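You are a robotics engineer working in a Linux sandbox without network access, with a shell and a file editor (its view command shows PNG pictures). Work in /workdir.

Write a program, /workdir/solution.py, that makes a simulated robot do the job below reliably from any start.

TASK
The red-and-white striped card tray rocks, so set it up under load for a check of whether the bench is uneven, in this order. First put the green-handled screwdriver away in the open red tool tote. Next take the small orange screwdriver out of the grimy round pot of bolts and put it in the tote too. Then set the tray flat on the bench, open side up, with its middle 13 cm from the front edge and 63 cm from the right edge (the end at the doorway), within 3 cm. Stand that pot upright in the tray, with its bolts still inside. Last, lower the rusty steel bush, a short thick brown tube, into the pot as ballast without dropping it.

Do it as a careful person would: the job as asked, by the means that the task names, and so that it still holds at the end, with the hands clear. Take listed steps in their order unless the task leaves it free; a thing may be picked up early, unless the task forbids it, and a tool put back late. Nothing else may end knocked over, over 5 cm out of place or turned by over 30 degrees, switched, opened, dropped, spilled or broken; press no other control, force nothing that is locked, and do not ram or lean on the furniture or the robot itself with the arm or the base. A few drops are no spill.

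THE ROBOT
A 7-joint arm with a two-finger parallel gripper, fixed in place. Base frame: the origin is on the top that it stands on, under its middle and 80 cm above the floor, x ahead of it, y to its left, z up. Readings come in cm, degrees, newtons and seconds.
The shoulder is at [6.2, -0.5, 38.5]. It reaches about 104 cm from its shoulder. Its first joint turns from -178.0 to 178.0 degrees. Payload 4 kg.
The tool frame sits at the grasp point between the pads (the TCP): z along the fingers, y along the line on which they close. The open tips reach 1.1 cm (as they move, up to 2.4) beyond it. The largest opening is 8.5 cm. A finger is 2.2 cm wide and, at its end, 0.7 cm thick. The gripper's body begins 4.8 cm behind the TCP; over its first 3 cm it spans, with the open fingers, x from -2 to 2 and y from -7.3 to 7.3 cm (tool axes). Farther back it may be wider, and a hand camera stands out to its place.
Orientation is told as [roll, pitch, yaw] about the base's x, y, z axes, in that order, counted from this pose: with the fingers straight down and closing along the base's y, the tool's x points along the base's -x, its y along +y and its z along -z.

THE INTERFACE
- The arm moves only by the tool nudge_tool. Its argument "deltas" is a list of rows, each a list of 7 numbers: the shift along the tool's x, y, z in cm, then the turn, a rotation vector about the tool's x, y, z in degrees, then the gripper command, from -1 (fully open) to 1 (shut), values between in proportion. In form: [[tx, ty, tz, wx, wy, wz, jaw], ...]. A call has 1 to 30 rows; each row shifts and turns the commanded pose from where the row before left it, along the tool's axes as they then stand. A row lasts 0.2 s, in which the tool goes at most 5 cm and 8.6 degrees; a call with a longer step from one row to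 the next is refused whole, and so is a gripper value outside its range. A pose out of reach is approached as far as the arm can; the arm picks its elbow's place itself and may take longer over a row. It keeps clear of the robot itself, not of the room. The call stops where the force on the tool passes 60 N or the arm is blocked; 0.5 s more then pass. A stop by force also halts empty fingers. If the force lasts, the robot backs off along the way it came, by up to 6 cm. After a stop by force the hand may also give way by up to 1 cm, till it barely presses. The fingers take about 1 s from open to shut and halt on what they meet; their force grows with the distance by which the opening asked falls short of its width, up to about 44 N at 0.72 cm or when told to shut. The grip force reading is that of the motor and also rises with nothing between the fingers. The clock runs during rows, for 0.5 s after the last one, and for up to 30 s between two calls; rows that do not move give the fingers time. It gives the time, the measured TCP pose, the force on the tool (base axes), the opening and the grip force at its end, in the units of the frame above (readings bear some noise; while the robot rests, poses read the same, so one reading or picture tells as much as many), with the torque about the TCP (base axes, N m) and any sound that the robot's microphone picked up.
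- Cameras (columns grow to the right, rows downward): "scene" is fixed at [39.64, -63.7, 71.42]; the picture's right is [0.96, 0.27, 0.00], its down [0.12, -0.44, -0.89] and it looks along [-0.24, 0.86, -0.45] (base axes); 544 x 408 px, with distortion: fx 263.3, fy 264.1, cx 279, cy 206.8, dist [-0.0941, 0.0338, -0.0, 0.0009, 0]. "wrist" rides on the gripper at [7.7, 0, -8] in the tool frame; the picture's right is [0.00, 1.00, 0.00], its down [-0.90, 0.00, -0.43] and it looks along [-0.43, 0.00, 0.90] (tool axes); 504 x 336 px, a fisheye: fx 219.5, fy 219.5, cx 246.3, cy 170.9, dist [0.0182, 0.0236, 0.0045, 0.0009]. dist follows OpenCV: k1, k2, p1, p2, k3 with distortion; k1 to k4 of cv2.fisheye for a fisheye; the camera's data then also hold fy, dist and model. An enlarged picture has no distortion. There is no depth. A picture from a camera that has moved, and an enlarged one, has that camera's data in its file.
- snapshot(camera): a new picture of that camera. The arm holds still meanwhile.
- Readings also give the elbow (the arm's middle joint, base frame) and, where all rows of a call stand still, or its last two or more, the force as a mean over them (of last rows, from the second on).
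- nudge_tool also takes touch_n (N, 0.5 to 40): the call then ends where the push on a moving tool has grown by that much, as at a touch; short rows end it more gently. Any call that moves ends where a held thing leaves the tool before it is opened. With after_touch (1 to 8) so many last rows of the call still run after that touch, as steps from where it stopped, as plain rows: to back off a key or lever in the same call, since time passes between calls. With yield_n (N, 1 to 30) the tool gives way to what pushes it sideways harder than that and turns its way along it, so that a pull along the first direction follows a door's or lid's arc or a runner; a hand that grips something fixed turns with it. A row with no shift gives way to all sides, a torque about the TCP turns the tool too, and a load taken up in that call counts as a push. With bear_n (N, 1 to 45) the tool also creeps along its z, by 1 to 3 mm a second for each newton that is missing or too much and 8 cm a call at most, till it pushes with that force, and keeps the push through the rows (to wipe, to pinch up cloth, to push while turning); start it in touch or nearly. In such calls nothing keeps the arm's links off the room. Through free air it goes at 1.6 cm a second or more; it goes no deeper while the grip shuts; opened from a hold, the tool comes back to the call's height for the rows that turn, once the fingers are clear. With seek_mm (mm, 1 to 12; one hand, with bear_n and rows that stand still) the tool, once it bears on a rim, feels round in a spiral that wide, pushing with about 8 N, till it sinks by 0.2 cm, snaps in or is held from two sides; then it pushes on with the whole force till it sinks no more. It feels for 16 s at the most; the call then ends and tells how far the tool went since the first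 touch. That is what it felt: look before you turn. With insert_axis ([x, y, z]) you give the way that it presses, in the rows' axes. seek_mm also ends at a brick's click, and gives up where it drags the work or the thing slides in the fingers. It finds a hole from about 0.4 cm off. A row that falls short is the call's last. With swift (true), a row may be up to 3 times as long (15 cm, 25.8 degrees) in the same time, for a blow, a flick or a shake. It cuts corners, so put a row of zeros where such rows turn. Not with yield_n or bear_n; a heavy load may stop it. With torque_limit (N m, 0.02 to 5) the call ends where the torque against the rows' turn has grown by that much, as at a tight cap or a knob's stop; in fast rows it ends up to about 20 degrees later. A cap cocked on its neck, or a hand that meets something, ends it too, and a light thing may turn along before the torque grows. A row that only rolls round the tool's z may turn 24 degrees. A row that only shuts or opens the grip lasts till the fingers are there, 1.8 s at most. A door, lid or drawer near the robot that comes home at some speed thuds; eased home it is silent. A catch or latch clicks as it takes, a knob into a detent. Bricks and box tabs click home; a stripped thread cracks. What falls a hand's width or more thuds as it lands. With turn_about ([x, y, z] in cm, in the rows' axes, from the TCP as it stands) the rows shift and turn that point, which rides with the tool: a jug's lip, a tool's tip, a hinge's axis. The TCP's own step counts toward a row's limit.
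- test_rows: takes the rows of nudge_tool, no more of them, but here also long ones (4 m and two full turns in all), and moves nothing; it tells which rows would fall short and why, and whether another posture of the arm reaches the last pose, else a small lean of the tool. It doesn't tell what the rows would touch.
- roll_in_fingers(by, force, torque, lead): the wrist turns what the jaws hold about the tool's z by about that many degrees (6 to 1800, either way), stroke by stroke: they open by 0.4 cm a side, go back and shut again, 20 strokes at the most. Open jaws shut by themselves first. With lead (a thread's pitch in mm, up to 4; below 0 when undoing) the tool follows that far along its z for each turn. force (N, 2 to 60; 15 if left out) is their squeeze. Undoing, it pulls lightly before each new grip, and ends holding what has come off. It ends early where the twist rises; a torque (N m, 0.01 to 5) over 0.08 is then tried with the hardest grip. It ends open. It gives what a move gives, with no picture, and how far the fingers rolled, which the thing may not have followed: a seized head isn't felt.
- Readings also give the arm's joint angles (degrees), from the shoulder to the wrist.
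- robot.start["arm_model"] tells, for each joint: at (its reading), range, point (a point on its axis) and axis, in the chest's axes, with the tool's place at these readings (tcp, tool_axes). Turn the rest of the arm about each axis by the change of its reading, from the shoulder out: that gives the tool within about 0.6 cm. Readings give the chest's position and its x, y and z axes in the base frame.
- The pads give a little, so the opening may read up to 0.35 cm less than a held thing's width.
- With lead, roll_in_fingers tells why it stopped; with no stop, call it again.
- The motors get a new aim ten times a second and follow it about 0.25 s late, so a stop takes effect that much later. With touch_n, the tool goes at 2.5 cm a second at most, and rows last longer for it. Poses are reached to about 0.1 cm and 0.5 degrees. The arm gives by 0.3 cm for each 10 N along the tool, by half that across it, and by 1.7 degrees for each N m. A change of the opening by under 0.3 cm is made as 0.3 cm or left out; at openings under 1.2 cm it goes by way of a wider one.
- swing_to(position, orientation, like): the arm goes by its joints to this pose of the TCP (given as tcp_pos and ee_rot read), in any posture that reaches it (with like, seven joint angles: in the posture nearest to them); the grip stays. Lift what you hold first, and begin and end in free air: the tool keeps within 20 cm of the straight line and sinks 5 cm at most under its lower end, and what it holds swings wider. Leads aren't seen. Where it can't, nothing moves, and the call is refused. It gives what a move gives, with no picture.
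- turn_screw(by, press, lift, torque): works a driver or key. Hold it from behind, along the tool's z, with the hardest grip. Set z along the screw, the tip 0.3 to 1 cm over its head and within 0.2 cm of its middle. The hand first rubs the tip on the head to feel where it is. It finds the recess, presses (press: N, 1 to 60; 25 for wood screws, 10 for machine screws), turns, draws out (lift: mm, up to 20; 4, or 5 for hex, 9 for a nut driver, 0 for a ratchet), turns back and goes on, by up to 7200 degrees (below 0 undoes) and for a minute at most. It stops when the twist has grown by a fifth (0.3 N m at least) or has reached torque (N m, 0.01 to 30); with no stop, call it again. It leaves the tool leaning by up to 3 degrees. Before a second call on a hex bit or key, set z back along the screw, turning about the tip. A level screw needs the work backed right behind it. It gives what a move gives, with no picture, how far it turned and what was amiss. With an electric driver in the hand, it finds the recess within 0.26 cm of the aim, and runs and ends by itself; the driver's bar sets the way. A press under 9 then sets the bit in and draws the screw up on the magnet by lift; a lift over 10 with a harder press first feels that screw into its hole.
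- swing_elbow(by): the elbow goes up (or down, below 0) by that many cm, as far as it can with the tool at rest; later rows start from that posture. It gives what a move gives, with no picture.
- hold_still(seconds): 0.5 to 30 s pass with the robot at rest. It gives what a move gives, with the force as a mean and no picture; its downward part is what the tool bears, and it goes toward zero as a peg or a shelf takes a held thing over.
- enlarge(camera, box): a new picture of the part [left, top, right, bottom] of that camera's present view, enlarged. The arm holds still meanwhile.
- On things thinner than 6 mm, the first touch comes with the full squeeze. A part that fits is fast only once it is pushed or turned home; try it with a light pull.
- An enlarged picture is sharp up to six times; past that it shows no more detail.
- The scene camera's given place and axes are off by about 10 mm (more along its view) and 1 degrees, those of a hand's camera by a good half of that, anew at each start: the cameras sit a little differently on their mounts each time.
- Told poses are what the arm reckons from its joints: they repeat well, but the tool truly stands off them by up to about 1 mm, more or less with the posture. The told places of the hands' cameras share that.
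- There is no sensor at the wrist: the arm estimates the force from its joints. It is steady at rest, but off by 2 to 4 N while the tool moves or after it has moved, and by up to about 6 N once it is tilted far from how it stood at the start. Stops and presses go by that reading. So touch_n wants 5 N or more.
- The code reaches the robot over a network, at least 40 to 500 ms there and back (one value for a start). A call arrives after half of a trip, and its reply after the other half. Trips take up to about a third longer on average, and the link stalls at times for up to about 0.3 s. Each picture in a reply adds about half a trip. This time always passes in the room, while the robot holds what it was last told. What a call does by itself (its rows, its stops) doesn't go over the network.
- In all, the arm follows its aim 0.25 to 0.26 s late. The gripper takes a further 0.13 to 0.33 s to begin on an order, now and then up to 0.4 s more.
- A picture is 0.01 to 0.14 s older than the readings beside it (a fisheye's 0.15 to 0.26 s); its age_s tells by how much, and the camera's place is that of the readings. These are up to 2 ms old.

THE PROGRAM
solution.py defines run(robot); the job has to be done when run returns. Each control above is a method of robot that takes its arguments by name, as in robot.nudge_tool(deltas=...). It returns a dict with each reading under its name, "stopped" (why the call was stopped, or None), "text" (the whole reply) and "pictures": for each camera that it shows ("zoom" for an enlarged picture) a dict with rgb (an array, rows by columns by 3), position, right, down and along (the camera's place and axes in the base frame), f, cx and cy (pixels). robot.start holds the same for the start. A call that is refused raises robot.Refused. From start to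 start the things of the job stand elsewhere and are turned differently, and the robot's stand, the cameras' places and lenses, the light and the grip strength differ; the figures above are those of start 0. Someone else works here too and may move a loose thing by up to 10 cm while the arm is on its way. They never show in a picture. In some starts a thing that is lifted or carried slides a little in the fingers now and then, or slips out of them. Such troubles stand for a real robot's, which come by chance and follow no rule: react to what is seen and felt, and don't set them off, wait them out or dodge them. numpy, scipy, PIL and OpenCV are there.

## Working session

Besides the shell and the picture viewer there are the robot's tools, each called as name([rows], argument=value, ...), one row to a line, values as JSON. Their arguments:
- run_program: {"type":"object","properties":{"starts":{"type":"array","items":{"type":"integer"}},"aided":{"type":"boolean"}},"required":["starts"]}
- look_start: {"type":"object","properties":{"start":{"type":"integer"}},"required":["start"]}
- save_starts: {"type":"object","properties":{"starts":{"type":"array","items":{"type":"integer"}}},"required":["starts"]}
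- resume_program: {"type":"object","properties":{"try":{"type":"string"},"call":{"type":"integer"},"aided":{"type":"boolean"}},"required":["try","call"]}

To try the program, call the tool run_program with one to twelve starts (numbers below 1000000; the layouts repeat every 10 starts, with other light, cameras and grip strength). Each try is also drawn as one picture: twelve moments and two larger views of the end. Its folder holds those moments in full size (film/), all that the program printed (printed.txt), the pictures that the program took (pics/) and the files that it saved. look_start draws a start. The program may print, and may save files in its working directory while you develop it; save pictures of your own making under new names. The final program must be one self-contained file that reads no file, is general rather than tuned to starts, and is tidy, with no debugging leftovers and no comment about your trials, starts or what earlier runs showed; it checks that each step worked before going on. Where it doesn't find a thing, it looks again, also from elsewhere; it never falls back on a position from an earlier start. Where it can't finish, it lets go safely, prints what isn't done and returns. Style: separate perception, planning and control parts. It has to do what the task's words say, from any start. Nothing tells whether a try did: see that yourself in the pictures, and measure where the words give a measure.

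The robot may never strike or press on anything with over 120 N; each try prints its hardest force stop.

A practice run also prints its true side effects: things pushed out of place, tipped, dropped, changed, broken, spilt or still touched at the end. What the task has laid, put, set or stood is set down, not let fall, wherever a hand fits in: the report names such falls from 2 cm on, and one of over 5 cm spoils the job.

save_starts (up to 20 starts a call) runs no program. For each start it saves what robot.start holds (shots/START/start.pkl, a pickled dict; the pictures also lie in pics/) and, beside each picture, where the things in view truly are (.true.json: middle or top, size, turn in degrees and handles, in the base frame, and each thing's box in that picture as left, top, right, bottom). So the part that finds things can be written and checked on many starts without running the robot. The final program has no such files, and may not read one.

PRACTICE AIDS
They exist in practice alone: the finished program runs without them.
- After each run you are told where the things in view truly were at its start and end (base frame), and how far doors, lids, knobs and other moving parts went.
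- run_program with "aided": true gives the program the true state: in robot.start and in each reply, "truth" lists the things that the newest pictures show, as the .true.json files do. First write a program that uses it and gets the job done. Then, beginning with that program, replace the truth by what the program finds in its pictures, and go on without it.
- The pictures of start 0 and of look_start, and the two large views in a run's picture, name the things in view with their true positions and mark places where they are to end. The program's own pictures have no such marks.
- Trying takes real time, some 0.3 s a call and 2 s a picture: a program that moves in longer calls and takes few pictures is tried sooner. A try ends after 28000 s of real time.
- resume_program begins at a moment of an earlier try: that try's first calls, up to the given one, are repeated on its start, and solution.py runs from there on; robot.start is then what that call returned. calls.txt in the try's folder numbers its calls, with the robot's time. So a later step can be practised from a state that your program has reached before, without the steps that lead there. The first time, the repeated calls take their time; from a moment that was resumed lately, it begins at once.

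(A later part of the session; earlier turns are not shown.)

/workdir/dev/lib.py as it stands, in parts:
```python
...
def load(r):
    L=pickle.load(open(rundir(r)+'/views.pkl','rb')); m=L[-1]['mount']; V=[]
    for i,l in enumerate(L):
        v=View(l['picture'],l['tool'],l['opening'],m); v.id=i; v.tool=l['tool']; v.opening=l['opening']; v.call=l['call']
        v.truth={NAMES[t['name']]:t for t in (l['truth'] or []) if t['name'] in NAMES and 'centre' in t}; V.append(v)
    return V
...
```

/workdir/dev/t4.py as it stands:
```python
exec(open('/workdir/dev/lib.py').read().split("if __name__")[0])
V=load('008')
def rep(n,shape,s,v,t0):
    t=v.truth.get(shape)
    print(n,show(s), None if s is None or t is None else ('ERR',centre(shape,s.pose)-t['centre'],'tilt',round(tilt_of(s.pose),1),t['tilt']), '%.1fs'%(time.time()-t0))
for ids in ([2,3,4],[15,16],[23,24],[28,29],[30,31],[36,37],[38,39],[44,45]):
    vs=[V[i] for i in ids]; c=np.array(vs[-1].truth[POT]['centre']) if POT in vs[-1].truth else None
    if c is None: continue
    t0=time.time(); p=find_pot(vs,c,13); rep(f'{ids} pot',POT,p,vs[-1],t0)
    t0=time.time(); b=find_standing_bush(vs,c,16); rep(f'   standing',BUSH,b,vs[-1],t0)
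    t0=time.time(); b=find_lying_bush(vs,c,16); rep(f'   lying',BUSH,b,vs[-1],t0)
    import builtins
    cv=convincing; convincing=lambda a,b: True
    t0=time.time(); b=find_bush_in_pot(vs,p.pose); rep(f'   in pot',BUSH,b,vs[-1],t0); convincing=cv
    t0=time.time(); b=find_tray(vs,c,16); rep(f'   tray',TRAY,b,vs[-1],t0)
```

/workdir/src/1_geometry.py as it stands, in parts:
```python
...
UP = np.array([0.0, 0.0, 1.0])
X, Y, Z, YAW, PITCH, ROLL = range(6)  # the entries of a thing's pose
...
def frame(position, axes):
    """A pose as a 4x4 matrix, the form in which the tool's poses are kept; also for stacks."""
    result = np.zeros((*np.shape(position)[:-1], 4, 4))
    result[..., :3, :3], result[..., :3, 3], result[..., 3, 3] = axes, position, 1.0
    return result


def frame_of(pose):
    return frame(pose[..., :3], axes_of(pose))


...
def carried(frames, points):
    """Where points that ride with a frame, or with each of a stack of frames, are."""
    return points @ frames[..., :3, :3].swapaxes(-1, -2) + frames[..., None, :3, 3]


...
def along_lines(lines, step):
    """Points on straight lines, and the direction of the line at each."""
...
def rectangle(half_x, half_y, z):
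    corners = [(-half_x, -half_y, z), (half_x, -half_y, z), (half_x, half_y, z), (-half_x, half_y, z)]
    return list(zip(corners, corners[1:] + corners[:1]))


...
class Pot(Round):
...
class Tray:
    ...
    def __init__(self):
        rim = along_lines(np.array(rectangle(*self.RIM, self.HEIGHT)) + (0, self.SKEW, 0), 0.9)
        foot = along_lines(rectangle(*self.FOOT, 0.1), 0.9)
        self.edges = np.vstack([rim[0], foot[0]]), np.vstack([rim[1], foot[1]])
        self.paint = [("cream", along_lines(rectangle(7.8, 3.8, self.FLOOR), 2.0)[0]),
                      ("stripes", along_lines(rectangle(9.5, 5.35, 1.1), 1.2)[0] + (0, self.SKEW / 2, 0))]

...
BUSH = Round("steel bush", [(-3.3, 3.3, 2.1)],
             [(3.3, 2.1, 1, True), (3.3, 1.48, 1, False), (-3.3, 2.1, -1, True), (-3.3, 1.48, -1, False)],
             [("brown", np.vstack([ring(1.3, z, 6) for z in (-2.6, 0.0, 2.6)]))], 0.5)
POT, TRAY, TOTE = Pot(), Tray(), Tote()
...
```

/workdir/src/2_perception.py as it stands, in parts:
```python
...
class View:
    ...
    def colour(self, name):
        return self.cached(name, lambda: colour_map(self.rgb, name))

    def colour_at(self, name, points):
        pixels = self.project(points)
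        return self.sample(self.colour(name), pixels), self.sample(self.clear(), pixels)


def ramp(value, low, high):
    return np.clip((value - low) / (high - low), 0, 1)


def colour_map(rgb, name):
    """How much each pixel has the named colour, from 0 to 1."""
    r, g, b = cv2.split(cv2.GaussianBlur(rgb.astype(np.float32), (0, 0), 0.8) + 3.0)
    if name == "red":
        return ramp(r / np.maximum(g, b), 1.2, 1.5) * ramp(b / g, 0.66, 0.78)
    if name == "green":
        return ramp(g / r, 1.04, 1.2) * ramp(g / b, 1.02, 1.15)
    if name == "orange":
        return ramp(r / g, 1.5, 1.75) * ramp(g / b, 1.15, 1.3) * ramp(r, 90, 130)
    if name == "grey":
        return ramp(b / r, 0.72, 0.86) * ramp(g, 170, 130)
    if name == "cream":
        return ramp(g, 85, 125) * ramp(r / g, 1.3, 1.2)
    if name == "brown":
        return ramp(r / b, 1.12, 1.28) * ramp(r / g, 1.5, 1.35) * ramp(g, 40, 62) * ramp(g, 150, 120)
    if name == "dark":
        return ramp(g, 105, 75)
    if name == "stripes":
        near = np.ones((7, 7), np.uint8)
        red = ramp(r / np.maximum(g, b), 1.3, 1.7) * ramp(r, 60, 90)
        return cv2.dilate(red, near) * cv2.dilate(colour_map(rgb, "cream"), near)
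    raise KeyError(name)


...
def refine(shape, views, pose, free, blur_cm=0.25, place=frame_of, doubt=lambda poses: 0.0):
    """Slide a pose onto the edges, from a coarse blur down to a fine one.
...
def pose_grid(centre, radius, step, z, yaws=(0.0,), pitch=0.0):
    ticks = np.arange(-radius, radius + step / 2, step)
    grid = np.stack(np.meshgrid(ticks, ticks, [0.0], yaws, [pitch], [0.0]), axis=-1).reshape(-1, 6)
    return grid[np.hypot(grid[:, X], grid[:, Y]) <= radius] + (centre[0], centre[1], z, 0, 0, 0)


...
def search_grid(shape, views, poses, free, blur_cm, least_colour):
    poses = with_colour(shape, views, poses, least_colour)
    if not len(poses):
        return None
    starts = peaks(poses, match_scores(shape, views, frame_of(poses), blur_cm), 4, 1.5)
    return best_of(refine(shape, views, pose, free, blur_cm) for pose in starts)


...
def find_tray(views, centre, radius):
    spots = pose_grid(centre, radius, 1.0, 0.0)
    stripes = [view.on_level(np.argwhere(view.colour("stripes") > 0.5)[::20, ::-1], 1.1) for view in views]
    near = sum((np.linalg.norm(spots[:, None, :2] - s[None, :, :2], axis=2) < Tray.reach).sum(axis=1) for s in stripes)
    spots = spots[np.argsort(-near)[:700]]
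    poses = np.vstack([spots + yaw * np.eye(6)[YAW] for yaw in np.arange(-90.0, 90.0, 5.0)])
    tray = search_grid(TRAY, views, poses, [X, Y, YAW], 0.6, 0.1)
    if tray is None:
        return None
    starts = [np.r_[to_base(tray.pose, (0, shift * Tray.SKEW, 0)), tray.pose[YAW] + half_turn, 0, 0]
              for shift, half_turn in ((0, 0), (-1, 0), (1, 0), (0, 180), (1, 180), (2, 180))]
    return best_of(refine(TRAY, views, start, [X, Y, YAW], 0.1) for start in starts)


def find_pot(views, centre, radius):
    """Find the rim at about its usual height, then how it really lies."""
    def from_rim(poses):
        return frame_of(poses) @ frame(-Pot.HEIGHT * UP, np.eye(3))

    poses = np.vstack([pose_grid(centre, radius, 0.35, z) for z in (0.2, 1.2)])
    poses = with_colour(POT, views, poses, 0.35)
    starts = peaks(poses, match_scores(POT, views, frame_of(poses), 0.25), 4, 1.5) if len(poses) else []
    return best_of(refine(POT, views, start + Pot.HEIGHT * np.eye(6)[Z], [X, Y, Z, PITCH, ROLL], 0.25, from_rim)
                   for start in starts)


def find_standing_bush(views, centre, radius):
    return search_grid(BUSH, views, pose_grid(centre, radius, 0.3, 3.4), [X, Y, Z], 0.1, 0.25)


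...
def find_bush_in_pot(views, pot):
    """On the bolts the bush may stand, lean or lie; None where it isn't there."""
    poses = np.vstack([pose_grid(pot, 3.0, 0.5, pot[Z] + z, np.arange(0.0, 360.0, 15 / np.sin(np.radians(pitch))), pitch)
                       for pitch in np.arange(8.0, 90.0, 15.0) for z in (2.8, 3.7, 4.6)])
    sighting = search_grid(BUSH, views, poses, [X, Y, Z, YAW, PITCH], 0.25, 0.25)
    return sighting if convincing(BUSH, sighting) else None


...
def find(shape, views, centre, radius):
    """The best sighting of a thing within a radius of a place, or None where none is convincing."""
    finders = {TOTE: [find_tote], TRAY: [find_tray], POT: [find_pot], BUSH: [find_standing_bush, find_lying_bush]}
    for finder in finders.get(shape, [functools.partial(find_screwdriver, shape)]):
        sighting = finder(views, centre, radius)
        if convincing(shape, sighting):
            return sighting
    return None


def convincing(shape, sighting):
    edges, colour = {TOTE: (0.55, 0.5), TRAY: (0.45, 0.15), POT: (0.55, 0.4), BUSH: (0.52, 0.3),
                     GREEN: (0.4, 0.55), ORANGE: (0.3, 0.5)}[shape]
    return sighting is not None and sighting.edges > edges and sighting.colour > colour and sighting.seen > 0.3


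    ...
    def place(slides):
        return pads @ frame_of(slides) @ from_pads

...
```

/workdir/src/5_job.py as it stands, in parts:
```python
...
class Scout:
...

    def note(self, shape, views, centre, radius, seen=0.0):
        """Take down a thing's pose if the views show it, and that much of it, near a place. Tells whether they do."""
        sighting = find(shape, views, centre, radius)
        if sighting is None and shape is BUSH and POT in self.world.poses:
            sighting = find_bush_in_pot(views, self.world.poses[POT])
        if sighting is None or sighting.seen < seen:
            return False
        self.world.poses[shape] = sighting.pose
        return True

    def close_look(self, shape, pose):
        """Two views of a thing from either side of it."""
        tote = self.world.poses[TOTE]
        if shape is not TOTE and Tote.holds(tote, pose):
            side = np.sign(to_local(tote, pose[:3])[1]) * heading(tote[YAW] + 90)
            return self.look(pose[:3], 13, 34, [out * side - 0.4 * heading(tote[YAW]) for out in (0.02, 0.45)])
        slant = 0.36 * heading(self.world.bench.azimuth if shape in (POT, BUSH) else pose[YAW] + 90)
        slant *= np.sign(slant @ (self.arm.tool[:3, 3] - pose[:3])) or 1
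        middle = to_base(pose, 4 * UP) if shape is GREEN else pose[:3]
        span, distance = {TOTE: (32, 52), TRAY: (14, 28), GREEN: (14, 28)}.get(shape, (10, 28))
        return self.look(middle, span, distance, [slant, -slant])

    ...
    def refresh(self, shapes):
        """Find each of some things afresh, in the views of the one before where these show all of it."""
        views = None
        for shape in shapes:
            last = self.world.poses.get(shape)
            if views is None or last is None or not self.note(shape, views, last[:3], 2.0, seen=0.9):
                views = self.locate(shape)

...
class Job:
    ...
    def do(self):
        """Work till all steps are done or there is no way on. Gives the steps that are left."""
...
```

```bash
cd /workdir; python3 - <<'EOF'
exec(open('/workdir/dev/lib.py').read().split("if __name__")[0])
V=load('008')
for ids,pose in (([2,3,4],(42.4,-.6,0,90,0,0)),([23,24],(42.4,-.6,0,90,0,0)),([28,29],(46.7,1.4,0,90,0,0)),([36,37],(47.2,1.45,0,90.4,0,0)),([44,45],(47.1,1.4,0,90.5,0,0)),([35],(46.7,1.4,0,90,0,0)),([26],(42.5,-.66,1.5,90,0,0))):
    f=frame_of(np.array(pose,float))[None]; out=[]
    ends=np.array([(x,y,0.3) for x in (-8,-6.5,6.5,8) for y in (-3,0,3)],float)
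    for name,patch in TRAY.paint+[('cream',ends)]:
        S=[V[i].colour_at(name,carried(f,patch)) for i in ids]; out.append(sum((a*b).sum() for a,b in S)/sum(b.sum() for a,b in S))
    for i in ids:
        r,g,b=cv2.split(cv2.GaussianBlur(V[i].rgb.astype(np.float32),(0,0),0.8)+3)
        red=ramp(r/np.maximum(g,b),1.3,1.7)*ramp(r,60,90); near=np.ones((15,15),np.uint8)
        V[i].cache['s2']=cv2.dilate(red,near)*cv2.dilate(V[i].colour('cream'),near)
    S=[V[i].colour_at('s2',carried(f,TRAY.paint[1][1])) for i in ids]; out.append(sum((a*b).sum() for a,b in S)/sum(b.sum() for a,b in S))
    print(ids,np.array(out),V[ids[0]].rgb.shape,round(V[ids[0]].focal))
EOF
```

```text
[2, 3, 4] [0.69 0.35 0.69 0.59] (504, 504, 3) 299
[23, 24] [0.88 0.2  1.   0.58] (504, 504, 3) 390
[28, 29] [0.86 0.19 0.99 0.59] (504, 504, 3) 387
[36, 37] [0.48 0.12 0.81 0.34] (504, 504, 3) 578
[44, 45] [0.52 0.07 0.88 0.43] (504, 504, 3) 563
[35] [0.4  0.2  0.55 0.28] (504, 504, 3) 260
[26] [0.81 0.24 1.   0.57] (504, 504, 3) 118
```

```bash
cd /workdir; cat > dev/ed.py <<'EOF'
G,P,L,C,J='/workdir/src/1_geometry.py','/workdir/src/2_perception.py','/workdir/src/3_planning.py','/workdir/src/4_control.py','/workdir/src/5_job.py'
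def sub(path, old, new):
    s=open(path).read(); assert s.count(old)==1, (path, s.count(old), old); open(path,'w').write(s.replace(old,new))
def between(path, a, b, new):
    s=open(path).read(); assert s.count(a)==1,(path,s.count(a),a); i=s.index(a); j=s.index(b,i+1) if b else len(s); open(path,'w').write(s[:i]+new+s[j:])
EOF
python3 - <<'EOF'
exec(open('/workdir/dev/ed.py').read())
sub(G,'''[("cream", along_lines(rectangle(7.8, 3.8, self.FLOOR), 2.0)[0]),''','''[("cream", np.array([(x, y, self.FLOOR) for x in (-8, -6.5, 6.5, 8) for y in (-3, 0, 3)])),''')
sub(P,"near = np.ones((7, 7), np.uint8)\n        red","near = np.ones((15, 15), np.uint8)\n        red")
sub(P,"TRAY: (0.45, 0.15)","TRAY: (0.45, 0.25)")
sub(P,"search_grid(TRAY, views, poses, [X, Y, YAW], 0.6, 0.1)","search_grid(TRAY, views, poses, [X, Y, YAW], 0.6, 0.2)")
between(P,"def find_pot(","def find_standing_bush",'''def find_pot(views, centre, radius):
    """Find the rim at about its usual height, then whether it lies level."""
    def from_rim(poses):
        return frame_of(poses) @ frame(-Pot.HEIGHT * UP, np.eye(3))

    poses = np.vstack([pose_grid(centre, radius, 0.35, z) for z in (0.2, 1.2)])
    level = search_grid(POT, views, poses, [X, Y, Z], 0.25, 0.35)
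    if level is None:
        return None
    leaning = refine(POT, views, level.pose + Pot.HEIGHT * np.eye(6)[Z], [X, Y, Z, PITCH, ROLL], 0.25, from_rim)
    return leaning if leaning.edges > level.edges + 0.04 else level


''')
sub(P,'''    return sighting if convincing(BUSH, sighting) else None
''','''    return sighting if sighting is not None and sighting.edges > 0.45 and sighting.seen > 0.9 else None
''')
sub(P,'''        if convincing(shape, sighting):
            return sighting
    return None
''','''        if convincing(shape, sighting) and sighting.seen > 0.9 and sighting.pose[Z] > -1.0:
            return sighting
    return None
''')
sub(P,"BUSH: (0.52, 0.3)","BUSH: (0.55, 0.3)")
between(J,"    def note(","    def close_look(",'''    def note(self, shape, views, centre, radius):
        """Take down a thing's pose if the views show it near a place. Tells whether they do."""
        sighting = find(shape, views, centre, radius)
        if sighting is None and shape is BUSH and POT in self.world.poses:
            sighting = find_bush_in_pot(views, self.world.poses[POT])
        if sighting is not None:
            self.world.poses[shape] = sighting.pose
        return sighting is not None

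''')
sub(J,"last[:3], 2.0, seen=0.9)","last[:3], 2.0)")
sub(J,"in the views of the one before where these show all of it.","in the views of the one before where these show it.")
EOF
sed -i 's/^    t0=time.time(); b=find_lying.*$//; s/^    cv=convincing.*$/    cv=convincing/' dev/t4.py; python3 dev/t4.py | grep -v standing | cut -c1-170; dev/build.sh
```

```text
[2, 3, 4] pot [59.   -4.93  0.02  0.    0.    0.  ] e0.85 c0.97 s1.00 ('ERR', array([-0.  ,  0.07,  0.02]), 'tilt', np.float64(0.0), 0) 1.1s
   in pot None None 3.4s
   tray [ 41.46  -0.5    0.   -89.98   0.     0.  ] e0.79 c0.68 s1.00 ('ERR', array([-0.94,  0.1 , -0.05]), 'tilt', np.float64(0.0), 0) 1.1s
[15, 16] pot [58.96 -4.88  0.08  0.    0.    0.  ] e0.87 c0.96 s1.00 ('ERR', array([-0.04,  0.12,  0.08]), 'tilt', np.float64(0.0), 0) 1.0s
   in pot None None 2.6s
   tray [42.42 -0.52  0.   90.15  0.    0.  ] e0.93 c0.86 s0.67 ('ERR', array([ 0.02,  0.08, -0.05]), 'tilt', np.float64(0.0), 0) 0.7s
[23, 24] pot [58.69 -4.9  -0.35  0.    0.    0.  ] e0.48 c0.62 s0.37 ('ERR', array([-0.31,  0.1 , -0.35]), 'tilt', np.float64(0.0), 0) 0.7s
   in pot None None 1.7s
   tray [ 48.49 -15.91   0.   179.92   0.     0.  ] e0.35 c0.56 s0.87 ('ERR', array([  6.09, -15.31,  -0.05]), 'tilt', np.float64(0.0), 0) 0.8s
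[28, 29] pot [58.96 -4.89  0.06  0.    0.    0.  ] e0.78 c0.92 s0.90 ('ERR', array([-0.04,  0.11,  0.06]), 'tilt', np.float64(0.0), 0) 0.7s
   in pot None None 2.6s
   tray [46.71  1.44  0.   90.08  0.    0.  ] e0.80 c0.74 s1.00 ('ERR', array([ 0.01,  0.04, -0.05]), 'tilt', np.float64(0.0), 0) 0.8s
[30, 31] pot [58.94 -4.91  0.11  0.    0.    0.  ] e0.88 c1.00 s1.00 ('ERR', array([-0.06,  0.09,  0.11]), 'tilt', np.float64(0.0), 0) 0.8s
   in pot None None 2.6s
   tray [46.68  1.44  0.   90.18  0.    0.  ] e0.65 c0.62 s0.64 ('ERR', array([-0.02,  0.04, -0.05]), 'tilt', np.float64(0.0), 0) 0.6s
[36, 37] pot [47.42  1.09  1.03  0.   -5.75 -0.81] e0.79 c0.95 s1.00 ('ERR', array([-0.11,  0.03,  0.01]), 'tilt', np.float64(5.8), 8) 1.3s
   in pot None None 2.4s
   tray [47.23  1.49  0.   90.46  0.    0.  ] e0.69 c0.52 s1.00 ('ERR', array([ 0.03,  0.09, -0.05]), 'tilt', np.float64(0.0), 0) 0.7s
[38, 39] pot [46.24  3.07 -1.65 -0.   15.26 17.87] e0.50 c1.00 s0.81 ('ERR', array([-0.14,  0.95, -2.92]), 'tilt', np.float64(23.3), 8) 0.8s
   in pot None None 2.5s
   tray [47.21  1.46  0.   90.49  0.    0.  ] e0.85 c0.81 s0.87 ('ERR', array([ 0.01,  0.06, -0.05]), 'tilt', np.float64(0.0), 0) 0.8s
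[44, 45] pot [46.84  1.1   0.6   0.    0.    0.  ] e0.80 c0.79 s1.00 ('ERR', array([-0.06,  0.  ,  0.19]), 'tilt', np.float64(0.0), 0) 1.1s
   in pot [48.3   1.71  4.22 -5.13 20.66  0.  ] e0.68 c0.66 s1.00 ('ERR', array([ 0.3 ,  0.01, -0.38]), 'tilt', np.float64(20.7), 29) 3.2s
   tray [47.11  1.4   0.   90.55  0.    0.  ] e0.69 c0.61 s1.00 ('ERR', array([ 0.01, -0.  ,  0.05]), 'tilt', np.float64(0.0), 0) 0.8s
1838 solution.py
```

run_program(starts=[0,3,2,4], aided=true)

```text
start 0: the program ran to its end; ended at 154 s after 78 calls; force stops 0; side effects: none; picture: runs/009_start0/film.png
truly, at the start (base frame, cm): green screwdriver middle [15.9, 23.0, 2.5], turned 135.0 degrees; open red tool tote middle [64.5, 65.8, 9.0], turned 53.0 degrees; small orange screwdriver middle [45.3, 38.2, 3.1], turned 60.0 degrees; striped card tray middle [23.0, 15.9, 1.1], turned 135.0 degrees; bench front strip top [32.5, 33.9, 0.0], turned 45.0 degrees; grimy bolt pot middle [45.3, 38.2, 3.3], turned 45.0 degrees; striped card tray top [23.0, 15.9, 0.2], turned 135.0 degrees; rusty steel bush middle [20.6, 32.7, 3.3], turned 156.0 degrees
truly, at the end (base frame, cm): green screwdriver middle [15.9, 23.0, 2.5], turned 135.0 degrees; open red tool tote middle [64.5, 65.8, 9.0], turned 53.0 degrees; small orange screwdriver middle [45.3, 38.2, 3.1], turned 60.0 degrees; striped card tray middle [23.0, 15.9, 1.1], turned 135.0 degrees; bench front strip top [32.5, 33.9, 0.0], turned 45.0 degrees; grimy bolt pot middle [45.3, 38.2, 3.3], turned 45.0 degrees; striped card tray top [23.0, 15.9, 0.2], turned 135.0 degrees; rusty steel bush middle [20.6, 32.7, 3.3], turned 156.0 degrees; dark bolt middle [44.2, 37.1, 1.2], turned 49.0 degrees; dark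 bolt middle [45.7, 36.1, 1.2], turned 45.0 degrees; floral cloth middle [0.3, 45.3, 0.4], its own corners [[-1.3, 17.6, 0.1], [26.9, 48.1, 0.1], [2.6, 72.3, 0.1], [-26.3, 41.2, 0.1]], 84% lying open; cotton waste wad middle [-16.3, 15.1, 2.0]; thread tape spool middle [31.5, 59.0, 1.3], turned 55.0 degrees
Setback: there is no place to look from
Setback: there is no place to look from
Setback: there is no place to look from
Setback: there is no place to look from
Setback: there is no place to look from
Setback: there is no place to look from
Not done: green screwdriver in the tote; orange screwdriver in the tote; tray at its place; pot upright in the tray; bush in the pot

start 3: the program ran to its end; ended at 571 s after 319 calls; force stops 0; side effects: none; picture: runs/009_start3/film.png
truly, at the start (base frame, cm): green screwdriver middle [29.9, 5.8, 2.5], turned 90.0 degrees; open red tool tote middle [88.0, 1.0, 9.0], turned 0.0 degrees; small orange screwdriver middle [59.1, -5.0, 3.1], turned 15.0 degrees; striped card tray middle [29.9, -4.2, 1.1], turned 90.0 degrees; bench front strip top [47.0, 1.0, 0.0], turned 0.0 degrees; grimy bolt pot middle [59.0, -5.0, 3.3], turned 0.0 degrees; striped card tray top [29.9, -4.2, 0.2], turned 90.0 degrees; rusty steel bush middle [43.6, -3.7, 3.3], turned 136.0 degrees; black knurled idle screw middle [68.0, 25.7, 11.2], turned -102.0 degrees; black-lidded gas reducer middle [66.7, 33.3, 5.8], turned -102.0 degrees; floral cloth middle [32.2, 31.8, 0.4], its own corners [[11.6, 13.4, 0.1], [53.0, 14.9, 0.1], [53.0, 49.3, 0.1], [10.6, 47.7, 0.1]], 84% lying open
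truly, at the end (base frame, cm): green screwdriver middle [86.5, 0.8, 1.5], turned 62.0 degrees; open red tool tote middle [88.0, 1.0, 9.0], turned 0.0 degrees; small orange screwdriver middle [87.3, 3.5, 1.9], turned 19.0 degrees; striped card tray middle [29.9, -4.2, 1.1], turned 90.0 degrees; bench front strip top [47.0, 1.0, 0.0], turned 0.0 degrees; grimy bolt pot middle [59.0, -5.0, 3.3], turned 0.0 degrees; striped card tray top [29.9, -4.2, 0.2], turned 90.0 degrees; rusty steel bush middle [58.1, 7.6, 3.3], turned 143.0 degrees; thread tape spool middle [64.0, 19.5, 1.3], turned 10.0 degrees; dark bolt middle [59.1, -3.3, 1.2], turned -3.0 degrees; black knurled idle screw middle [68.0, 25.7, 11.2], turned -102.0 degrees; dark bolt middle [57.5, -5.0, 1.2], turned 4.0 degrees; dark bolt middle [57.9, -6.8, 1.2], turned 0.0 degrees; black-lidded gas reducer middle [66.7, 33.3, 5.8], turned -102.0 degrees; teal solenoid coil middle [75.2, 19.5, 2.5], turned -35.0 degrees; floral cloth middle [32.2, 31.8, 0.4], its own corners [[11.6, 13.4, 0.1], [53.0, 14.9, 0.1], [53.0, 49.3, 0.1], [10.6, 47.7, 0.1]], 84% lying open
Setback: the fingers missed the steel bush
Setback: there is no room to grasp the card tray
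Setback: there is no room to grasp the card tray
Setback: there is no room to grasp the card tray
Setback: there is no room to grasp the card tray
Setback: there is no room to grasp the card tray
Setback: there is no room to grasp the card tray
Not done: tray at its place; pot upright in the tray; bush in the pot

start 2: the program ran to its end; ended at 476 s after 250 calls; force stops 0; side effects: none; picture: runs/009_start2/film.png
truly, at the start (base frame, cm): green screwdriver middle [14.3, 25.7, 2.5], turned 135.0 degrees; open red tool tote middle [61.5, 62.9, 9.0], turned 45.0 degrees; small orange screwdriver middle [45.4, 38.2, 3.1], turned 60.0 degrees; striped card tray middle [21.4, 18.6, 1.1], turned 135.0 degrees; bench front strip top [32.5, 33.9, 0.0], turned 45.0 degrees; grimy bolt pot middle [45.3, 38.2, 3.3], turned 45.0 degrees; striped card tray top [21.4, 18.6, 0.2], turned 135.0 degrees; rusty steel bush middle [31.7, 47.5, 3.3], turned -135.0 degrees
truly, at the end (base frame, cm): green screwdriver middle [60.6, 61.9, 1.5], turned 106.0 degrees; open red tool tote middle [61.5, 62.9, 9.0], turned 45.0 degrees; small orange screwdriver middle [54.3, 57.8, 0.9], turned 62.0 degrees; striped card tray middle [21.4, 18.6, 1.1], turned 135.0 degrees; bench front strip top [32.5, 33.9, 0.0], turned 45.0 degrees; grimy bolt pot middle [45.3, 38.2, 3.3], turned 45.0 degrees; striped card tray top [21.4, 18.6, 0.2], turned 135.0 degrees; rusty steel bush middle [31.7, 47.5, 3.3], turned -135.0 degrees; dark bolt middle [44.1, 39.4, 1.2], turned 42.0 degrees; dark bolt middle [44.2, 37.1, 1.2], turned 49.0 degrees; dark bolt middle [45.7, 36.1, 1.2], turned 45.0 degrees; thread tape spool middle [31.5, 59.0, 1.3], turned 55.0 degrees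; black knurled idle screw middle [30.0, 66.3, 11.2], turned -57.0 degrees; black-lidded gas reducer middle [23.7, 70.7, 5.8], turned -57.0 degrees; teal solenoid coil middle [39.4, 67.0, 2.5], turned 10.0 degrees; floral cloth middle [0.3, 45.3, 0.4], its own corners [[-1.2, 17.6, 0.1], [26.9, 48.1, 0.1], [2.6, 72.3, 0.1], [-26.3, 41.2, 0.1]], 84% lying open
Setback: there is no room to grasp the card tray
Setback: there is no room to grasp the card tray
Setback: there is no room to grasp the card tray
Setback: there is no room to grasp the card tray
Setback: there is no room to grasp the card tray
Setback: there is no room to grasp the card tray
Not done: tray at its place; pot upright in the tray; bush in the pot

start 4: the program ran to its end; ended at 499 s after 289 calls; force stops 0; side effects: none; picture: runs/009_start4/film.png
truly, at the start (base frame, cm): green screwdriver middle [14.8, 31.9, 2.5], turned 135.0 degrees; open red tool tote middle [61.5, 62.9, 9.0], turned 45.0 degrees; small orange screwdriver middle [45.4, 38.2, 3.1], turned 60.0 degrees; striped card tray middle [21.9, 24.8, 1.1], turned 135.0 degrees; bench front strip top [32.5, 33.9, 0.0], turned 45.0 degrees; grimy bolt pot middle [45.3, 38.2, 3.3], turned 45.0 degrees; striped card tray top [21.9, 24.8, 0.2], turned 135.0 degrees; rusty steel bush middle [31.9, 33.7, 3.3], turned 164.0 degrees; black knurled idle screw middle [30.0, 66.3, 11.2], turned -57.0 degrees; floral cloth middle [0.3, 45.3, 0.4], its own corners [[-1.2, 17.6, 0.1], [26.9, 48.1, 0.1], [2.6, 72.3, 0.1], [-26.3, 41.2, 0.1]], 84% lying open; black-lidded gas reducer middle [23.7, 70.7, 5.8], turned -57.0 degrees
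truly, at the end (base frame, cm): green screwdriver middle [60.4, 61.9, 1.5], turned 107.0 degrees; open red tool tote middle [61.5, 62.9, 9.0], turned 45.0 degrees; striped card tray middle [21.8, 24.8, 1.1], turned 135.0 degrees; bench front strip top [32.5, 33.9, 0.0], turned 45.0 degrees; grimy bolt pot middle [45.3, 38.2, 3.3], turned 45.0 degrees; striped card tray top [21.8, 24.8, 0.2], turned 135.0 degrees; rusty steel bush middle [35.5, 46.3, 3.3], turned 157.0 degrees; dark bolt middle [44.1, 39.4, 1.2], turned 42.0 degrees; dark bolt middle [44.2, 37.1, 1.2], turned 49.0 degrees; dark bolt middle [45.8, 36.1, 1.2], turned 45.0 degrees; thread tape spool middle [31.5, 59.0, 1.3], turned 55.0 degrees; black knurled idle screw middle [30.0, 66.3, 11.2], turned -57.0 degrees; teal solenoid coil middle [39.4, 67.0, 2.5], turned 10.0 degrees; black-lidded gas reducer middle [23.7, 70.7, 5.8], turned -57.0 degrees; floral cloth middle [0.3, 45.3, 0.4], its own corners [[-1.2, 17.6, 0.1], [26.9, 48.1, 0.1], [2.6, 72.3, 0.1], [-26.3, 41.2, 0.1]], 84% lying open; knurled coil nut middle [39.3, 75.3, 1.2], turned 45.0 degrees
Setback: there is no room to grasp the card tray
Setback: there is no room to grasp the card tray
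Setback: there is no room to grasp the card tray
Setback: there is no room to grasp the card tray
Setback: there is no room to grasp the card tray
Setback: there is no room to grasp the card tray
Not done: tray at its place; pot upright in the tray; bush in the pot
```

```bash
cd /workdir; cat > dev/lg.sh <<'EOF'
#!/bin/bash
# usage: lg.sh run_dir [all]
f=$(ls -d /workdir/runs/$1* | tail -1)/log.txt
if [ "$2" = all ]; then cut -c1-175 $f; else cut -c1-175 $f | grep -v "^   #" ; fi
EOF
chmod +x dev/lg.sh; dev/lg.sh 009_start0 | head -30; tail -1 runs/009_start*/log.txt; dev/lg.sh 009_start3 | sed -n 8,80p
```

```text
SURVEY ()
 find_tote tool tote v[0, 1, 2, 3, 4, 5] [64.31 65.58  0.   52.66  0.    0.  ] e0.87 c0.72 s1.00 ERR [-0.19 -0.22  0.  ] tyaw 53.0 ttilt 0/0 1.6s
 find_tray card tray v[1, 2, 3] [ 22.09  15.26   0.   -45.19   0.     0.  ] e0.69 c0.68 s1.00 ERR [-0.91 -0.64 -0.05] tyaw 135.0 ttilt 0/0 2.0s
 find_pot pot of bolts v[1, 2, 3] [45.16 38.12  0.04  0.    0.    0.  ] e0.80 c0.92 s1.00 ERR [-0.14 -0.08  0.04] tyaw 45.0 ttilt 0/0 2.4s
 find_standing_bush steel bush v[1, 2, 3] [20.49 32.7   3.41  0.    0.    0.  ] e0.92 c1.00 s1.00 ERR [-0.11 -0.    0.11] tyaw 156.0 ttilt 0/0 2.2s
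 find_screwdriver green screwdriver v[1, 2, 3] [ 19.44  19.25   2.09 141.19  98.07   0.  ] e0.87 c0.98 s1.00 ERR [-0.67 -0.37 -1.17] tyaw 135.0 ttilt 4/98 1.1s
 find_screwdriver orange screwdriver v[1, 2, 3] [ 43.4   38.51   4.74  -4.15 132.94   0.  ] e0.40 c0.97 s1.00 ERR [-0.    0.17 -0.14] tyaw 60.0 ttilt 58/133 0.9s
LOCATE (green screwdriver)
!! SETBACK in locate: there is no place to look from
RECOVER ()
LOCATE (tool tote)
 find_tote tool tote v[7, 8] [64.39 65.66  0.   52.63  0.    0.  ] e0.91 c0.74 s1.00 ERR [-0.11 -0.14  0.  ] tyaw 53.0 ttilt 0/0 0.5s
LOCATE (green screwdriver)
!! SETBACK in locate: there is no place to look from
RECOVER ()
LOCATE (tool tote)
 find_tote tool tote v[10, 11] [64.37 65.7   0.   52.61  0.    0.  ] e0.91 c0.72 s1.00 ERR [-0.13 -0.1  -0.  ] tyaw 53.0 ttilt 0/0 0.4s
LOCATE (green screwdriver)
!! SETBACK in locate: there is no place to look from
RECOVER ()
LOCATE (tool tote)
 find_tote tool tote v[13, 14] [64.37 65.68  0.   52.66  0.    0.  ] e0.91 c0.72 s1.00 ERR [-0.13 -0.12  0.  ] tyaw 53.0 ttilt 0/0 0.4s
LOCATE (green screwdriver)
!! SETBACK in locate: there is no place to look from
RECOVER ()
LOCATE (tool tote)
 find_tote tool tote v[16, 17] [64.38 65.7   0.   52.61  0.    0.  ] e0.91 c0.73 s1.00 ERR [-0.12 -0.1  -0.  ] tyaw 53.0 ttilt 0/0 0.5s
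LOCATE (green screwdriver)
!! SETBACK in locate: there is no place to look from
RECOVER ()
LOCATE (green screwdriver)
 find_screwdriver green screwdriver v[7, 8] [30.04  0.7   2.12 90.12 85.97  0.  ] e0.84 c1.00 s1.00 ERR [0.13 0.34 0.01] tyaw 90.0 ttilt 4/86 0.9s
PUT_AWAY (green screwdriver)
 grasp (green screwdriver) -> (Grasp([30.05 -0.01  3.1 ] z[-0.    0.59 -0.81] x[ 0.   -0.81 -0.59] c0.0), None) 0.2s
 tote_path (green screwdriver) -> (0.34, 0.88, (F([83.15 -7.49 27.51] z[ 0.48 -0.12 -0.87]), F([83.15 -7.49 17.51] z[ 0.48 -0.12 -0.87]), F([81.63 -6.28 14.7 ] z[ 0.41  0.03 -
TAKE_HOLD (green screwdriver, Grasp([30.05 -0.01  3.1 ] z[-0.    0.59 -0.81] x[ 0.   -0.81 -0.59] c0.0))
 find_again green screwdriver v[9] [29.96  0.86  2.12 90.12 85.97  0.  ] e0.58 c1.00 s1.00 ERR [0.05 0.5  0.01] tyaw 90.0 ttilt 4/86 0.2s
 glance (green screwdriver) -> 0.18 0.2s
      truth green screwdriver: [30.0, 5.8, 2.5] -> [30.0, 5.8, 3.7] yaw 90.0 tilt 4
CARRY (F([83.72 -7.63 16.46] z[ 0.88  0.43 -0.18]))
      truth green screwdriver: [30.0, 5.8, 3.7] -> [30.0, 5.9, 7.7] yaw 90.0 tilt 4
      truth green screwdriver: [30.0, 5.9, 7.7] -> [31.0, 5.6, 7.8] yaw 89.0 tilt 4
      truth green screwdriver: [31.0, 5.6, 7.8] -> [31.9, 5.5, 7.6] yaw 88.0 tilt 3
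      truth green screwdriver: [31.9, 5.5, 7.6] -> [31.8, 5.6, 11.6] yaw 88.0 tilt 3
      truth green screwdriver: [31.8, 5.6, 11.5] -> [35.7, 5.0, 11.3] yaw 84.0 tilt 3
      truth green screwdriver: [35.7, 5.0, 11.3] -> [40.1, 4.3, 11.0] yaw 79.0 tilt 3
      truth green screwdriver: [40.1, 4.3, 11.0] -> [40.2, 4.3, 11.9] yaw 79.0 tilt 3
      truth green screwdriver: [40.2, 4.3, 11.9] -> [49.5, 2.8, 11.8] yaw 70.0 tilt 7
      truth green screwdriver: [49.5, 2.8, 11.8] -> [59.4, 0.9, 12.0] yaw 59.0 tilt 11
      truth green screwdriver: [59.4, 0.9, 12.0] -> [59.5, 0.8, 22.9] yaw 59.0 tilt 11
      truth green screwdriver: [59.4, 0.9, 22.9] -> [73.8, -2.1, 23.4] yaw 43.0 tilt 18
      truth green screwdriver: [73.8, -2.1, 23.4] -> [88.0, -5.7, 23.5] yaw 26.0 tilt 25
 find_again tool tote v[10] [88.16  1.19  0.    0.42  0.    0.  ] e0.89 c0.69 s0.53 ERR [ 0.16  0.19 -0.  ] tyaw 0.0 ttilt 0/0 0.5s
 glance (tool tote) -> 0.07 0.5s
      truth green screwdriver: [88.0, -5.6, 23.5] -> [87.9, -5.5, 15.5] yaw 26.0 tilt 25
      truth green screwdriver: [87.9, -5.5, 15.5] -> [86.3, -4.0, 12.8] yaw 28.0 tilt 15
      truth green screwdriver: [86.3, -4.0, 12.8] -> [82.9, 0.4, 11.5] yaw 55.0 tilt 18
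      truth green screwdriver: [82.9, 0.4, 11.5] -> [85.4, 0.9, 4.1] yaw 61.0 tilt 23
      truth green screwdriver: [85.4, 0.9, 4.1] -> [86.0, 0.8, 1.8] yaw 62.0 tilt 24
 lower (F([83.7  -3.27  2.87] z[ 0.47  0.87 -0.15])) -> -0.47 0.0s
LET_GO (1.00)
      truth green screwdriver: [85.9, 0.9, 1.8] -> [86.4, 0.8, 1.5] yaw 61.0 tilt 30
 find_screwdriver green screwdriver v[11, 12] [ 83.51  -3.52   4.02  54.9  119.36   0.  ] e0.48 c0.98 s1.00 ERR [-0.16 -0.43 -0.16] tyaw 61.0 ttilt 30/119 1.1s
LOCATE (orange screwdriver)
 find_screwdriver orange screwdriver v[13, 14] [ 57.77  -3.12   4.66 -50.94 122.57   0.  ] e0.66 c0.94 s1.00 ERR [0.05 0.18 0.16] tyaw 15.0 ttilt 58/123 0.7s
PUT_AWAY (orange screwdriver)
 grasp (orange screwdriver) -> (Grasp([57.78 -3.12  5.9 ] z[-0.01  0.01 -1.  ] x[-0.63  0.78  0.01] c0.0), None) 0.2s
 tote_path (orange screwdriver) -> (0.42, 0.88, (F([86.09  9.77 27.5 ] z[ 0.48  0.14 -0.86]), F([86.09  9.77 17.5 ] z[ 0.48  0.14 -0.86]), F([84.6   8.56 14.7 ] z[ 0.41 -0.03 
TAKE_HOLD (orange screwdriver, Grasp([57.78 -3.12  5.9 ] z[-0.01  0.01 -1.  ] x[-0.63  0.78  0.01] c0.0))
 find_again orange screwdriver v[15] [ 57.74  -3.19   4.66 -50.94 122.57   0.  ] e0.57 c0.62 s1.00 ERR [0.02 0.11 0.16] tyaw 15.0 ttilt 58/123 0.1s
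 glance (orange screwdriver) -> 0.08 0.1s
      truth small orange screwdriver: [59.1, -5.0, 3.1] -> [59.2, -5.0, 4.3] yaw 15.0 tilt 58
CARRY (F([86.7   9.95 16.42] z[ 0.89 -0.41 -0.18]))
      truth small orange screwdriver: [59.2, -5.0, 4.3] -> [59.2, -5.0, 13.4] yaw 15.0 tilt 58
      truth small orange screwdriver: [59.2, -5.0, 13.3] -> [60.7, -4.3, 13.2] yaw 16.0 tilt 59
      truth small orange screwdriver: [60.7, -4.3, 13.2] -> [62.3, -3.6, 13.1] yaw 17.0 tilt 60
      truth small orange screwdriver: [62.3, -3.6, 13.1] -> [62.3, -3.6, 22.8] yaw 17.0 tilt 60
      truth small orange screwdriver: [62.3, -3.6, 22.8] -> [67.1, -1.4, 22.6] yaw 21.0 tilt 63
      truth small orange screwdriver: [67.1, -1.4, 22.6] -> [71.8, 0.7, 22.2] yaw 25.0 tilt 66
      truth small orange screwdriver: [71.8, 0.7, 22.2] -> [71.8, 0.8, 23.6] yaw 24.0 tilt 66
      truth small orange screwdriver: [71.9, 0.8, 23.5] -> [80.4, 4.8, 22.8] yaw 34.0 tilt 73
      truth small orange screwdriver: [80.4, 4.8, 22.8] -> [89.0, 8.9, 22.4] yaw 47.0 tilt 80
 find_again tool tote v[16] [88.1   1.03  0.    0.11  0.    0.  ] e0.92 c0.58 s0.56 ERR [0.1  0.03 0.  ] tyaw 0.0 ttilt 0/0 0.4s
 glance (tool tote) -> 0.17 0.4s
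      truth small orange screwdriver: [89.0, 8.9, 22.4] -> [89.1, 8.9, 15.8] yaw 46.0 tilt 80
      truth small orange screwdriver: [89.1, 8.9, 15.8] -> [87.3, 7.3, 12.9] yaw 50.0 tilt 80
      truth small orange screwdriver: [87.3, 7.3, 12.9] -> [84.8, 3.4, 11.3] yaw 46.0 tilt 98
      truth small orange screwdriver: [84.8, 3.4, 11.3] -> [86.8, 3.5, 3.4] yaw 9.0 tilt 80
      truth small orange screwdriver: [86.8, 3.5, 3.4] -> [87.5, 3.5, 1.7] yaw 9.0 tilt 81
 lower (F([86.44  6.01  2.48] z[ 0.37 -0.89 -0.26])) -> -0.29 0.0s
LET_GO (1.00)
      truth small orange screwdriver: [87.5, 3.5, 1.7] -> [87.3, 3.5, 1.9] yaw 19.0 tilt 100
 find_screwdriver orange screwdriver v[17, 18] [ 86.65   6.12   1.97 -73.36  87.03   0.  ] e0.58 c0.94 s1.00 ERR [0.1  0.14 0.2 ] tyaw 19.0 ttilt 100/87 1.1s
LOCATE (card tray)
 find_tray card tray v[19, 20] [30.06 -4.22  0.   89.95  0.    0.  ] e0.82 c0.70 s1.00 ERR [ 0.16 -0.02 -0.05] tyaw 90.0 ttilt 0/0 1.1s
 find_pot pot of bolts v[19, 20] None 0.0s
LOCATE (pot of bolts)
 find_pot pot of bolts v[21, 22] [59.08 -4.97  0.14  0.    0.    0.  ] e0.87 c0.98 s1.00 ERR [0.08 0.03 0.14] tyaw 0.0 ttilt 0/0 0.9s
 find_standing_bush steel bush v[21, 22] [45.27 -5.12  3.28  0.    0.    0.  ] e0.12 c0.76 s0.40 ERR [ 1.67 -1.42 -0.02] tyaw 136.0 ttilt 0/0 0.2s
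 find_lying_bush steel bush v[21, 22] [ 43.91  -5.28   1.18 -79.98  79.67   0.  ] e0.23 c1.00 s0.73 ERR [ 0.31 -1.58 -2.12] tyaw 136.0 ttilt 0/80 1.3s
 find_bush_in_pot steel bush v[21, 22] None 3.0s
LOCATE (steel bush)
 find_standing_bush steel bush v[23, 24] [43.69 -3.67  3.33  0.    0.    0.  ] e0.94 c0.95 s1.00 ERR [0.09 0.03 0.03] tyaw 136.0 ttilt 0/0 0.4stail: option used in invalid context -- 1
```

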